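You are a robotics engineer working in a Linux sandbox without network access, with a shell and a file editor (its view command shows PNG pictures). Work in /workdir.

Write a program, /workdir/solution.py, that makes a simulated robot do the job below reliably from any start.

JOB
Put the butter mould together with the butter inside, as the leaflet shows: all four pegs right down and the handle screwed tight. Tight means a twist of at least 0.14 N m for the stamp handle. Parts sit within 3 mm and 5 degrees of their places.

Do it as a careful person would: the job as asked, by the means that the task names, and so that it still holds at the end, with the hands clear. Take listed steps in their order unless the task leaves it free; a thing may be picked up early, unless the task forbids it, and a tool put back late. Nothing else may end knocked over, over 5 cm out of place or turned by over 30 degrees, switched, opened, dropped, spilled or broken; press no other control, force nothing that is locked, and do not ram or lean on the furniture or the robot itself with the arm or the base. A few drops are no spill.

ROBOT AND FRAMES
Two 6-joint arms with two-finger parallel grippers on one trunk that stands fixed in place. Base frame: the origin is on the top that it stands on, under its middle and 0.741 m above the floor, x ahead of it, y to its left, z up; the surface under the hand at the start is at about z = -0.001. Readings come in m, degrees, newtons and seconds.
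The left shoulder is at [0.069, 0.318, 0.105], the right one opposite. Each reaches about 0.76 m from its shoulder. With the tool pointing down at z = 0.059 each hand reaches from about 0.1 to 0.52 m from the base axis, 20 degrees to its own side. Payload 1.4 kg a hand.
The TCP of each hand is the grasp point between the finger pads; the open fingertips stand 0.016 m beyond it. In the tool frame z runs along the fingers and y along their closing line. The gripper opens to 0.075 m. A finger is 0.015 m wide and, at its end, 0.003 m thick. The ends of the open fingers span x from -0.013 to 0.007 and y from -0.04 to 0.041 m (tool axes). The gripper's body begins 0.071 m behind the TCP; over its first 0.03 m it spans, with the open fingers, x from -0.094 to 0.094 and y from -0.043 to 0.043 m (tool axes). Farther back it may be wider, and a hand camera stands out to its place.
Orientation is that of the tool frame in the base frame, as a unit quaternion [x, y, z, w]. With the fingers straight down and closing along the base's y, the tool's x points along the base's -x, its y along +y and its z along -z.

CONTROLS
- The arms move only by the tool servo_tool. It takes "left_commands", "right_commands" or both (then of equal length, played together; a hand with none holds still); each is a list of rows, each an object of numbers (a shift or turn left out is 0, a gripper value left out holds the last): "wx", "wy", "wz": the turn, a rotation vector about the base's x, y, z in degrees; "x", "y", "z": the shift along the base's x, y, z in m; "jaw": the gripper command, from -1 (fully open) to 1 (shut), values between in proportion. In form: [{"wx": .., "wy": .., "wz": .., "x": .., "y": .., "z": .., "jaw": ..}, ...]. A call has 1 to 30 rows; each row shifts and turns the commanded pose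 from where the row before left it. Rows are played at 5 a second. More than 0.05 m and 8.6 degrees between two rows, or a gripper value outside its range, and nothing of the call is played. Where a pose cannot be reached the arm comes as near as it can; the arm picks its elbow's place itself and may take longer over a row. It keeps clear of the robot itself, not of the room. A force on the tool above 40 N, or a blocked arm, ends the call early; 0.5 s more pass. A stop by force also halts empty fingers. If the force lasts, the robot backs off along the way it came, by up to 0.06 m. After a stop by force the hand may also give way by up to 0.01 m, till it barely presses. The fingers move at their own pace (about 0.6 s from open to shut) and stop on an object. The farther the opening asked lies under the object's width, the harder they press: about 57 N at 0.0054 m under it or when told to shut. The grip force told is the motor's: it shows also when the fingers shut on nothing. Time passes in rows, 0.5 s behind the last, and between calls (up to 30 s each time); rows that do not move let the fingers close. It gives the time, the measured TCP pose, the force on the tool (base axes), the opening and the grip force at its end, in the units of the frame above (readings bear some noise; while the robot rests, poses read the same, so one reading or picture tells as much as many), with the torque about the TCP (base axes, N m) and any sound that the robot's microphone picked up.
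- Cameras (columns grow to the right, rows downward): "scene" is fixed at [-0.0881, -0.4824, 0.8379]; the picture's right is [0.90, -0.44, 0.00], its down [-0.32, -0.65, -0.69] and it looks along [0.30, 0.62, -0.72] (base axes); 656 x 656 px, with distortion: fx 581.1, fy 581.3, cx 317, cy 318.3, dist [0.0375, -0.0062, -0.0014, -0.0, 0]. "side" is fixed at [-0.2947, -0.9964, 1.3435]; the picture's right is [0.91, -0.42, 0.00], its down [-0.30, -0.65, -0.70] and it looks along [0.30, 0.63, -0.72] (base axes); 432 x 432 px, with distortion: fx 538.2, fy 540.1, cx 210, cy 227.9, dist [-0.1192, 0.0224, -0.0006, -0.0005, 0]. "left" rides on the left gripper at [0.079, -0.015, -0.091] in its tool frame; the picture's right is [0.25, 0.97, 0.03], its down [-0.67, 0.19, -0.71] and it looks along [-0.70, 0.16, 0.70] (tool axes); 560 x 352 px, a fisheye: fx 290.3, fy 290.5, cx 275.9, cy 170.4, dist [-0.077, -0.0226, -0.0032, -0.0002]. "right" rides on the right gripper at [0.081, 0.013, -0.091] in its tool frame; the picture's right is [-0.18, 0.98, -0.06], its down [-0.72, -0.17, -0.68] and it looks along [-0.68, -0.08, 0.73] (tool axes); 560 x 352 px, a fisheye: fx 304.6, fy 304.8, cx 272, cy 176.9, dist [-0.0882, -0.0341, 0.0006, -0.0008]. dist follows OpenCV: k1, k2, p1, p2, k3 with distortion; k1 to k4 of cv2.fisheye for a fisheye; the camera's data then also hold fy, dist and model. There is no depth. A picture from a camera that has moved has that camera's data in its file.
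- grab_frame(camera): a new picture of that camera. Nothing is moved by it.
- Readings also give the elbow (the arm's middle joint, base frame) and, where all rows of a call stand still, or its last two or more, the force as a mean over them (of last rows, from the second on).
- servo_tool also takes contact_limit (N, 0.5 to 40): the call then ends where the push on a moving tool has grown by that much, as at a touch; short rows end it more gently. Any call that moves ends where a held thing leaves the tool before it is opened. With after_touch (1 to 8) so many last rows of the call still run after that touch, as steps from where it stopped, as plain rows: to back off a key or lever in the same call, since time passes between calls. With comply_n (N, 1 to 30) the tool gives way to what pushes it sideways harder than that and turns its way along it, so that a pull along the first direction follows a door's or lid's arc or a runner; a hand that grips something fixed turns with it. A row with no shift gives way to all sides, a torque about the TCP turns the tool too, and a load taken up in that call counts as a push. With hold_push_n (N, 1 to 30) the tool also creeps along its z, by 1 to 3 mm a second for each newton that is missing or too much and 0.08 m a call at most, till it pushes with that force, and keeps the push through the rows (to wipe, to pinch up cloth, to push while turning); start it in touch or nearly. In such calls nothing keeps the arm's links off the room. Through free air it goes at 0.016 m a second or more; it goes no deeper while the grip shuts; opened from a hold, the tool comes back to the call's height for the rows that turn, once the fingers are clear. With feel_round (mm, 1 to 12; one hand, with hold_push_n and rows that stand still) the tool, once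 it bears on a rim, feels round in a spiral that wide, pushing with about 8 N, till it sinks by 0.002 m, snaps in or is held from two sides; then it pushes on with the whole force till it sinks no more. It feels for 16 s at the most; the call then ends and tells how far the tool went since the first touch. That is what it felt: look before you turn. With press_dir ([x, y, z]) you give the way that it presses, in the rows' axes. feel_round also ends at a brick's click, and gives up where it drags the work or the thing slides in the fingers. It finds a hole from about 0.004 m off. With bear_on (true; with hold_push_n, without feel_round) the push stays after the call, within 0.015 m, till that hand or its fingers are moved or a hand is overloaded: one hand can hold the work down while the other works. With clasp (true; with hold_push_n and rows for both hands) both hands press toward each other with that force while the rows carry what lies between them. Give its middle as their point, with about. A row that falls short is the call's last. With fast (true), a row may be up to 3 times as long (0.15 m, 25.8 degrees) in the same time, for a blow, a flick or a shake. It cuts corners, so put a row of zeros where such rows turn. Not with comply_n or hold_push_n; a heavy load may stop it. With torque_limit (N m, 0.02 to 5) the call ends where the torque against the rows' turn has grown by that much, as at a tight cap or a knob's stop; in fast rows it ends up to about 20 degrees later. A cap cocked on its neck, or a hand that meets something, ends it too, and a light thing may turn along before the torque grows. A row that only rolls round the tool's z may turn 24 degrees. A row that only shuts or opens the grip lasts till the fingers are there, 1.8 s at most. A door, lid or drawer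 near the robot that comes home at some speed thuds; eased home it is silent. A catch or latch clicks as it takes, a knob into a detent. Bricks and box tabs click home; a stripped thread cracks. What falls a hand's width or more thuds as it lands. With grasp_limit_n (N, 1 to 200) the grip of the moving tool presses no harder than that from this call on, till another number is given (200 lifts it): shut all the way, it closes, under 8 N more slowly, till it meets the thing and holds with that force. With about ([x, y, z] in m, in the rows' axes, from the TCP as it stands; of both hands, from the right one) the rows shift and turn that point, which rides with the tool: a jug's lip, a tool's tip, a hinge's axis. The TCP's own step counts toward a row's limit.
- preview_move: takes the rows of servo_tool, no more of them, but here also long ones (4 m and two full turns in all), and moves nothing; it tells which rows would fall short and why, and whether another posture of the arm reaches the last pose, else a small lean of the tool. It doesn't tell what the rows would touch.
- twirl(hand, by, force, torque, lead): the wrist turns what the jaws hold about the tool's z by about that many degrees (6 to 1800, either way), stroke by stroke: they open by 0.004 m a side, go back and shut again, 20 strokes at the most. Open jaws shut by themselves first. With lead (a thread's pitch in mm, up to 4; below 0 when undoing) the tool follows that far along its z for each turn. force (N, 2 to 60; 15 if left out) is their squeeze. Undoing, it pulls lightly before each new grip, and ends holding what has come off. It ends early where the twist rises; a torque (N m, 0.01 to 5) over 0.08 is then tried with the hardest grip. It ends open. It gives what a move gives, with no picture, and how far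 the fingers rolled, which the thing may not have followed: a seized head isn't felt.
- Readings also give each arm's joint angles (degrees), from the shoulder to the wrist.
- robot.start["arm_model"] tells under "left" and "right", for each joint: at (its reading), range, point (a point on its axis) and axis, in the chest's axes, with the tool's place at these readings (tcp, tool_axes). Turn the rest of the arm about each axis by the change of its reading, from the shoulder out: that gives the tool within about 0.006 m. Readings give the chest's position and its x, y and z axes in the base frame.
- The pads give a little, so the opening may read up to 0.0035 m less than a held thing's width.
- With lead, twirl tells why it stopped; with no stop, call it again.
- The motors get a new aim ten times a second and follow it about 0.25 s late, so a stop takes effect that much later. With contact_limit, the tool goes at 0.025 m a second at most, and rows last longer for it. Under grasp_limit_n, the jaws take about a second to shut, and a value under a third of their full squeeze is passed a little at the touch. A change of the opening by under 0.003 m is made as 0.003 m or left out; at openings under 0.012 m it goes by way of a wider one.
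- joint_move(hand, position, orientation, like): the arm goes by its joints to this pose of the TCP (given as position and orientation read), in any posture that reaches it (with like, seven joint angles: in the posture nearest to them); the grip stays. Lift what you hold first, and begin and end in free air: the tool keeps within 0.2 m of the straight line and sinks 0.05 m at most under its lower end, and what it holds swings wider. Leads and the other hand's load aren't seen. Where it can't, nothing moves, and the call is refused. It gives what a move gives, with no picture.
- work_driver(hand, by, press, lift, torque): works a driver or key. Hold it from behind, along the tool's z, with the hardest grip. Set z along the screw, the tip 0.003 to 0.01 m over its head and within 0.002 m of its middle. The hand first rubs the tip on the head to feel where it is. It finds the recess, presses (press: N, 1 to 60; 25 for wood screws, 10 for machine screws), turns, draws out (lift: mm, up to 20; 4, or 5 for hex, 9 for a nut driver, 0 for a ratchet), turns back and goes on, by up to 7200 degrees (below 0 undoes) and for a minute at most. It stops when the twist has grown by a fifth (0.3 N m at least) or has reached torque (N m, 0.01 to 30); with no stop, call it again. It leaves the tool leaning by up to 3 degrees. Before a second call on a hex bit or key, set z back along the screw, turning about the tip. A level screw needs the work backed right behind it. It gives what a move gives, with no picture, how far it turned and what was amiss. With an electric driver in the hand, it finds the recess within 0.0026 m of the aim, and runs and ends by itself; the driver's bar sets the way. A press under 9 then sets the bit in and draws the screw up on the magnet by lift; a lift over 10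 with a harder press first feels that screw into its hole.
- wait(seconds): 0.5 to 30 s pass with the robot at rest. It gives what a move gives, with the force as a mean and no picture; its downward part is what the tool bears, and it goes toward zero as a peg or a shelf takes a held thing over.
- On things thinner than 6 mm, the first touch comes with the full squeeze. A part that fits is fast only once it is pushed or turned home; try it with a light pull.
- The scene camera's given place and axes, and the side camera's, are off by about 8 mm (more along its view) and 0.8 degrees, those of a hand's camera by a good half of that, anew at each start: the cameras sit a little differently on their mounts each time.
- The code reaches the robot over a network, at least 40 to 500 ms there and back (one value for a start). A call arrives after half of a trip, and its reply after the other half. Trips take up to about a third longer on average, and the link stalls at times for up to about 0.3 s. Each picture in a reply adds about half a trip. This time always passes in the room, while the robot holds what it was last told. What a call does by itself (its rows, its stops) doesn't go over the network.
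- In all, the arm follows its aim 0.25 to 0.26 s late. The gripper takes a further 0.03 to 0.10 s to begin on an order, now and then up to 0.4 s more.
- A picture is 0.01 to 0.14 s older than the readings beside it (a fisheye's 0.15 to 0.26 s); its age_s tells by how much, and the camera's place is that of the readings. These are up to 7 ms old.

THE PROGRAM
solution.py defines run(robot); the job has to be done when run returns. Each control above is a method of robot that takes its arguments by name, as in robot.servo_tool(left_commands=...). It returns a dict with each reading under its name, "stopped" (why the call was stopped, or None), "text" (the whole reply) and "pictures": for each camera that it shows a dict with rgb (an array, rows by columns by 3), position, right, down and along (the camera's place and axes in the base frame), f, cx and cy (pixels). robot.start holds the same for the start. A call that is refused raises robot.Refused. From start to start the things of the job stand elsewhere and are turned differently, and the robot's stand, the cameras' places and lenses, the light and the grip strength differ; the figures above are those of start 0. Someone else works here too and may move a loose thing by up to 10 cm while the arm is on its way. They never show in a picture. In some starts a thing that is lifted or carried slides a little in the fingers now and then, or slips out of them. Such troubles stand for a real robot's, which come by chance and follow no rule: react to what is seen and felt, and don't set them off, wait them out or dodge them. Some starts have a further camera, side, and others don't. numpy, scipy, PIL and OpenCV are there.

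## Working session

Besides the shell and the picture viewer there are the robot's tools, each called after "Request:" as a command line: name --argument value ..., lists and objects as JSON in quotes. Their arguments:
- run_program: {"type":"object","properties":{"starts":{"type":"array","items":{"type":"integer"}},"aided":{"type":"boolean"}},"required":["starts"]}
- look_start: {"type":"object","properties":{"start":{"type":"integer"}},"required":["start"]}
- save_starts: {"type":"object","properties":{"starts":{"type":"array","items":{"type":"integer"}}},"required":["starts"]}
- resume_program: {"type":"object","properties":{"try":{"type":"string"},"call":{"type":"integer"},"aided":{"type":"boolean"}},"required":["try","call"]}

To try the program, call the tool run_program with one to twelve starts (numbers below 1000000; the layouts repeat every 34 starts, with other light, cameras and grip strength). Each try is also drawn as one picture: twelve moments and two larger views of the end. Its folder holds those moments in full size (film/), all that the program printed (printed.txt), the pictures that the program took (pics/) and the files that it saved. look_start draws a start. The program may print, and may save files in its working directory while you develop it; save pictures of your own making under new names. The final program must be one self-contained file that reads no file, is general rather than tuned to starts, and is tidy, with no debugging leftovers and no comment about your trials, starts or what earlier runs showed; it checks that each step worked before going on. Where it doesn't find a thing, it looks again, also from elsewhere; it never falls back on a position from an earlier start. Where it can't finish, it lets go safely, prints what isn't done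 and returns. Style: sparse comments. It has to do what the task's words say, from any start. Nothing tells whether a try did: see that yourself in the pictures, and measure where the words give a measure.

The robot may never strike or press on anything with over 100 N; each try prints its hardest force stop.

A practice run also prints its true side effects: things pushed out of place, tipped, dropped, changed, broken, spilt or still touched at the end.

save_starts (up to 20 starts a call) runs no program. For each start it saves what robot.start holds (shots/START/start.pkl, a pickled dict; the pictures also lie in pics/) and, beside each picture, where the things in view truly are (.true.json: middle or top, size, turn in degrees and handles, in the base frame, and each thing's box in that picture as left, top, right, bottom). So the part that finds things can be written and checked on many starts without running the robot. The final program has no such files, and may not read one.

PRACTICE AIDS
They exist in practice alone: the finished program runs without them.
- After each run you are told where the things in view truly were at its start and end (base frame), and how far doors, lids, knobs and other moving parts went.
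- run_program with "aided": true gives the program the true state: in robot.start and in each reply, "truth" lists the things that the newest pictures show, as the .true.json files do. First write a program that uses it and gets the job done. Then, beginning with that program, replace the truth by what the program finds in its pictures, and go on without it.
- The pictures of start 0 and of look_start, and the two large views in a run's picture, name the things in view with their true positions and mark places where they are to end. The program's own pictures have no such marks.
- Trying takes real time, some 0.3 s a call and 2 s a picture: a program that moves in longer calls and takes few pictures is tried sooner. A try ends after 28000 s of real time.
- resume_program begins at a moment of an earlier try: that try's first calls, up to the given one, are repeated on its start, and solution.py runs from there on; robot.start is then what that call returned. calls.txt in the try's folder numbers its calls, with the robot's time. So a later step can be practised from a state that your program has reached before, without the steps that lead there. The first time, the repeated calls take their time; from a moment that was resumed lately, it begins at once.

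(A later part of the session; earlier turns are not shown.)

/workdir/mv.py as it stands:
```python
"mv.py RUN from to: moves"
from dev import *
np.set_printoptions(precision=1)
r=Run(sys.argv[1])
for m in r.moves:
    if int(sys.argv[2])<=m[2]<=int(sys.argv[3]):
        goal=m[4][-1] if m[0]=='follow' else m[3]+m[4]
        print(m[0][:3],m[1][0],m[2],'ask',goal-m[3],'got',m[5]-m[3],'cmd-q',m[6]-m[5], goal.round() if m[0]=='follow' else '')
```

```bash
cd /workdir && for s in 30 6; do echo == $s; sed -n '/PLAN butter/,$p' runs/016_start$s/dev.txt | grep -v "CHECK\|find\|slide\| push \|^ \|look" | sed 's/ m[0-9]*\]/]/; s/slack [^|]*|//' | cut -c1-150 | head -19; done; grep "find butter\|find board\|tune" runs/016_start6/dev.txt | cut -c1-150 | sed -n '1,2p;10p;18,22p'; python3 mv.py 016_start30 364 378 | cut -c1-200
```

```text
== 30
[360 802s p89] PLAN butter right tilt 10 cost 109.4 [ 260. -330.    0.]
[362 812s p90] part 0.96/104 c0.64 err [-3.  -2.6  0.3]
[364 814s p91] part 0.97/127 c0.72 err [-2.1 -1.6  0.2]
[372 828s p91] SAYS servo_tool ['stopped in row 2 (right hand): the held thing left the tool; the commanded pose is now the measured one'] stopped in 
[373 829s p91] soft 57.8 5.0
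[373 829s p91] gripped 57.8 5.0 [-0.9  1.5 -3.  -0.3  0.4  0.2]
[376 835s p91] LOST butter
[380 841s p93] PLAN butter right tilt 10 cost 109.4 [ 260. -330.    0.]
[382 848s p94] part 0.96/108 c0.63 err [-1.3 -1.   0.2]
[384 851s p95] part 0.97/129 c0.71 err [-1.3 -1.2  0.1]
[393 866s p95] soft 56.800000000000004 5.2
[393 866s p95] gripped 56.8 5.2 [ 0.3  0.4 -0.3  0.5 -0.1  0.1]
[396 872s p95] LOST butter
[400 878s p97] PLAN butter right tilt 10 cost 109.4 [ 260. -330.    0.]
[402 885s p98] part 0.96/108 c0.62 err [-0.5 -0.2  0. ]
[404 887s p99] part 0.97/129 c0.69 err [-0.6 -0.4 -0.2]
[410 897s p99] soft 57.1 6.0
[410 897s p99] gripped 57.1 6.0 [-1.5  2.8 -2.2 -0.6  0.   0.2]
[413 904s p99] LOST butter
== 6
[389 852s p91] PLAN butter left tilt 50 cost 6.7 direct
[391 857s p92] part 0.95/69 c0.96 
[393 860s p93] part 0.75/115 c0.84 
[398 869s p93] soft 49.9 4.0
[400 872s p93] soft 49.9 3.9
[402 876s p93] soft 49.9 3.3
[404 879s p93] soft 49.9 4.1
[404 879s p93] gripped 49.9 4.1 [ 0.8  0.6 -1.2 -0.4  0.6  0.3]
[411 892s p96] settled [ 0.7 -0.9 57.1  0.8 -1.6  0.9] 
[419 905s p96] settled [-0.1 -0.1 57.3 -0.1 -0.9  1.3] 
[421 907s p97] pecked [-5.4 -0.9 46.5  1.7 11.   0.8] [-0.1  0.6  0. ] [-1.6, 2.1, -0.4] 
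[423 912s p98] hover [-7.7 -0.2 42.3 -1.1 15.7  0.3] 
[424 915s p98] TROUBLE the butter cannot be put anywhere
[424 915s p98] Traceback (most recent call last):
AttributeError: 'NoneType' object has no attribute 'frame'

[424 915s p98] END cpu 83
[34 70s p9 m47] find board True 0.99+0.95 [278.3 131.9  18.2] left err [-1.3  8.1 -3.2]
[36 94s p10 m50] find board True 0.88+0.90 [278.1 136.3  18.2] left 
[55 162s p18 m58] tune left 8 sup 0.82 misfit 3.1 [277.7 139.7   0. ] [ 0.1 -0.  -0.8  1.4 -0.2 -0.3]
[77 244s p26 m66] tune right 8 sup 0.90 misfit 1.5 [278.2 141.5   0. ] [ 0.   0.1  0.1  1.4 -0.9 -0.8]
[83 284s p28 m136] find butter True 1.04+0.93 [ 311.3 -287.9   23.4] right 
[85 292s p29 m139] find butter True 0.86+0.96 [ 311.2 -287.7   25.1] right 
fol r 366 ask [ -0.5  -4.   16.6 -12.4   0.    0.2] got [ -0.4  -3.4  17.1 -12.8  -0.1   0. ] cmd-q [-0.7 -1.7  0.5 -0.5  0.1  0.8] [-36.  56. -45. -32.  -6. -83.]
ste r 367 ask [ 0.  -0.9  0.   0.  -0.4  0. ] got [ 0.   0.1 -0.4  0.2 -0.3 -0.1] cmd-q [-0.2 -2.   0.4 -0.2 -1.   0.1] 
ste r 368 ask [ 0.  -0.7  0.   0.  -0.2  0.3] got [ 0.  -0.  -0.   0.  -0.2  0.2] cmd-q [-0.1 -2.3  0.2 -0.  -0.8  0.7] 
ste r 369 ask [ 0.  -0.7  0.   0.   0.   0. ] got [ 0.  -0.   0.  -0.   0.  -0.1] cmd-q [-0.  -2.5  0.1  0.1 -0.1  0.2] 
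ste r 370 ask [ 0.  -0.7  0.   0.   0.   0.2] got [ 0.   0.  -0.  -0.   0.   0.1] cmd-q [ 0.1 -2.5  0.2  0.  -0.   0.7] 
ste r 371 ask [ 0.  -0.7  0.   0.   0.   0. ] got [ 0.  -0.3  0.1 -0.   0.1 -0.1] cmd-q [ 0.1 -2.1  0.1  0.  -0.1  0.1] 
fol r 375 ask [  0.    3.4 -16.2  12.8  -0.   -0. ] got [  0.    2.7 -15.8  12.6   0.   -0. ] cmd-q [ 0.   1.7 -1.3  1.  -0.1 -0. ] [-36.  60. -61. -19.  -7. -83.]
fol r 377 ask [-16.3 -13.8   9.1   3.7  43.3 -11.2] got [-16.6 -13.1   8.7   4.1  43.  -10.9] cmd-q [-0.3 -1.7  1.4  0.4  1.2 -1. ] [-53.  45. -51. -16.  37. -95.]
```

```bash
cd /workdir && ls runs/016_start6/film | tr '\n' ' '; python3 - <<'EOF'
import cv2,glob,numpy as np
a=cv2.imread(sorted(glob.glob('/workdir/runs/016_start6/film/*'))[-1]);b=cv2.imread(sorted(glob.glob('/workdir/runs/016_start30/film/*'))[-3])
cv2.imwrite('/workdir/pics/m.png',np.hstack([cv2.resize(a,(560,560)),cv2.resize(b,(560,560))]))
EOF
```

```text
00_0s.png 01_29s.png 02_69s.png 03_108s.png 04_146s.png 05_218s.png 06_285s.png 07_400s.png 08_494s.png 09_613s.png 10_844s.png 11_916s.png 
```

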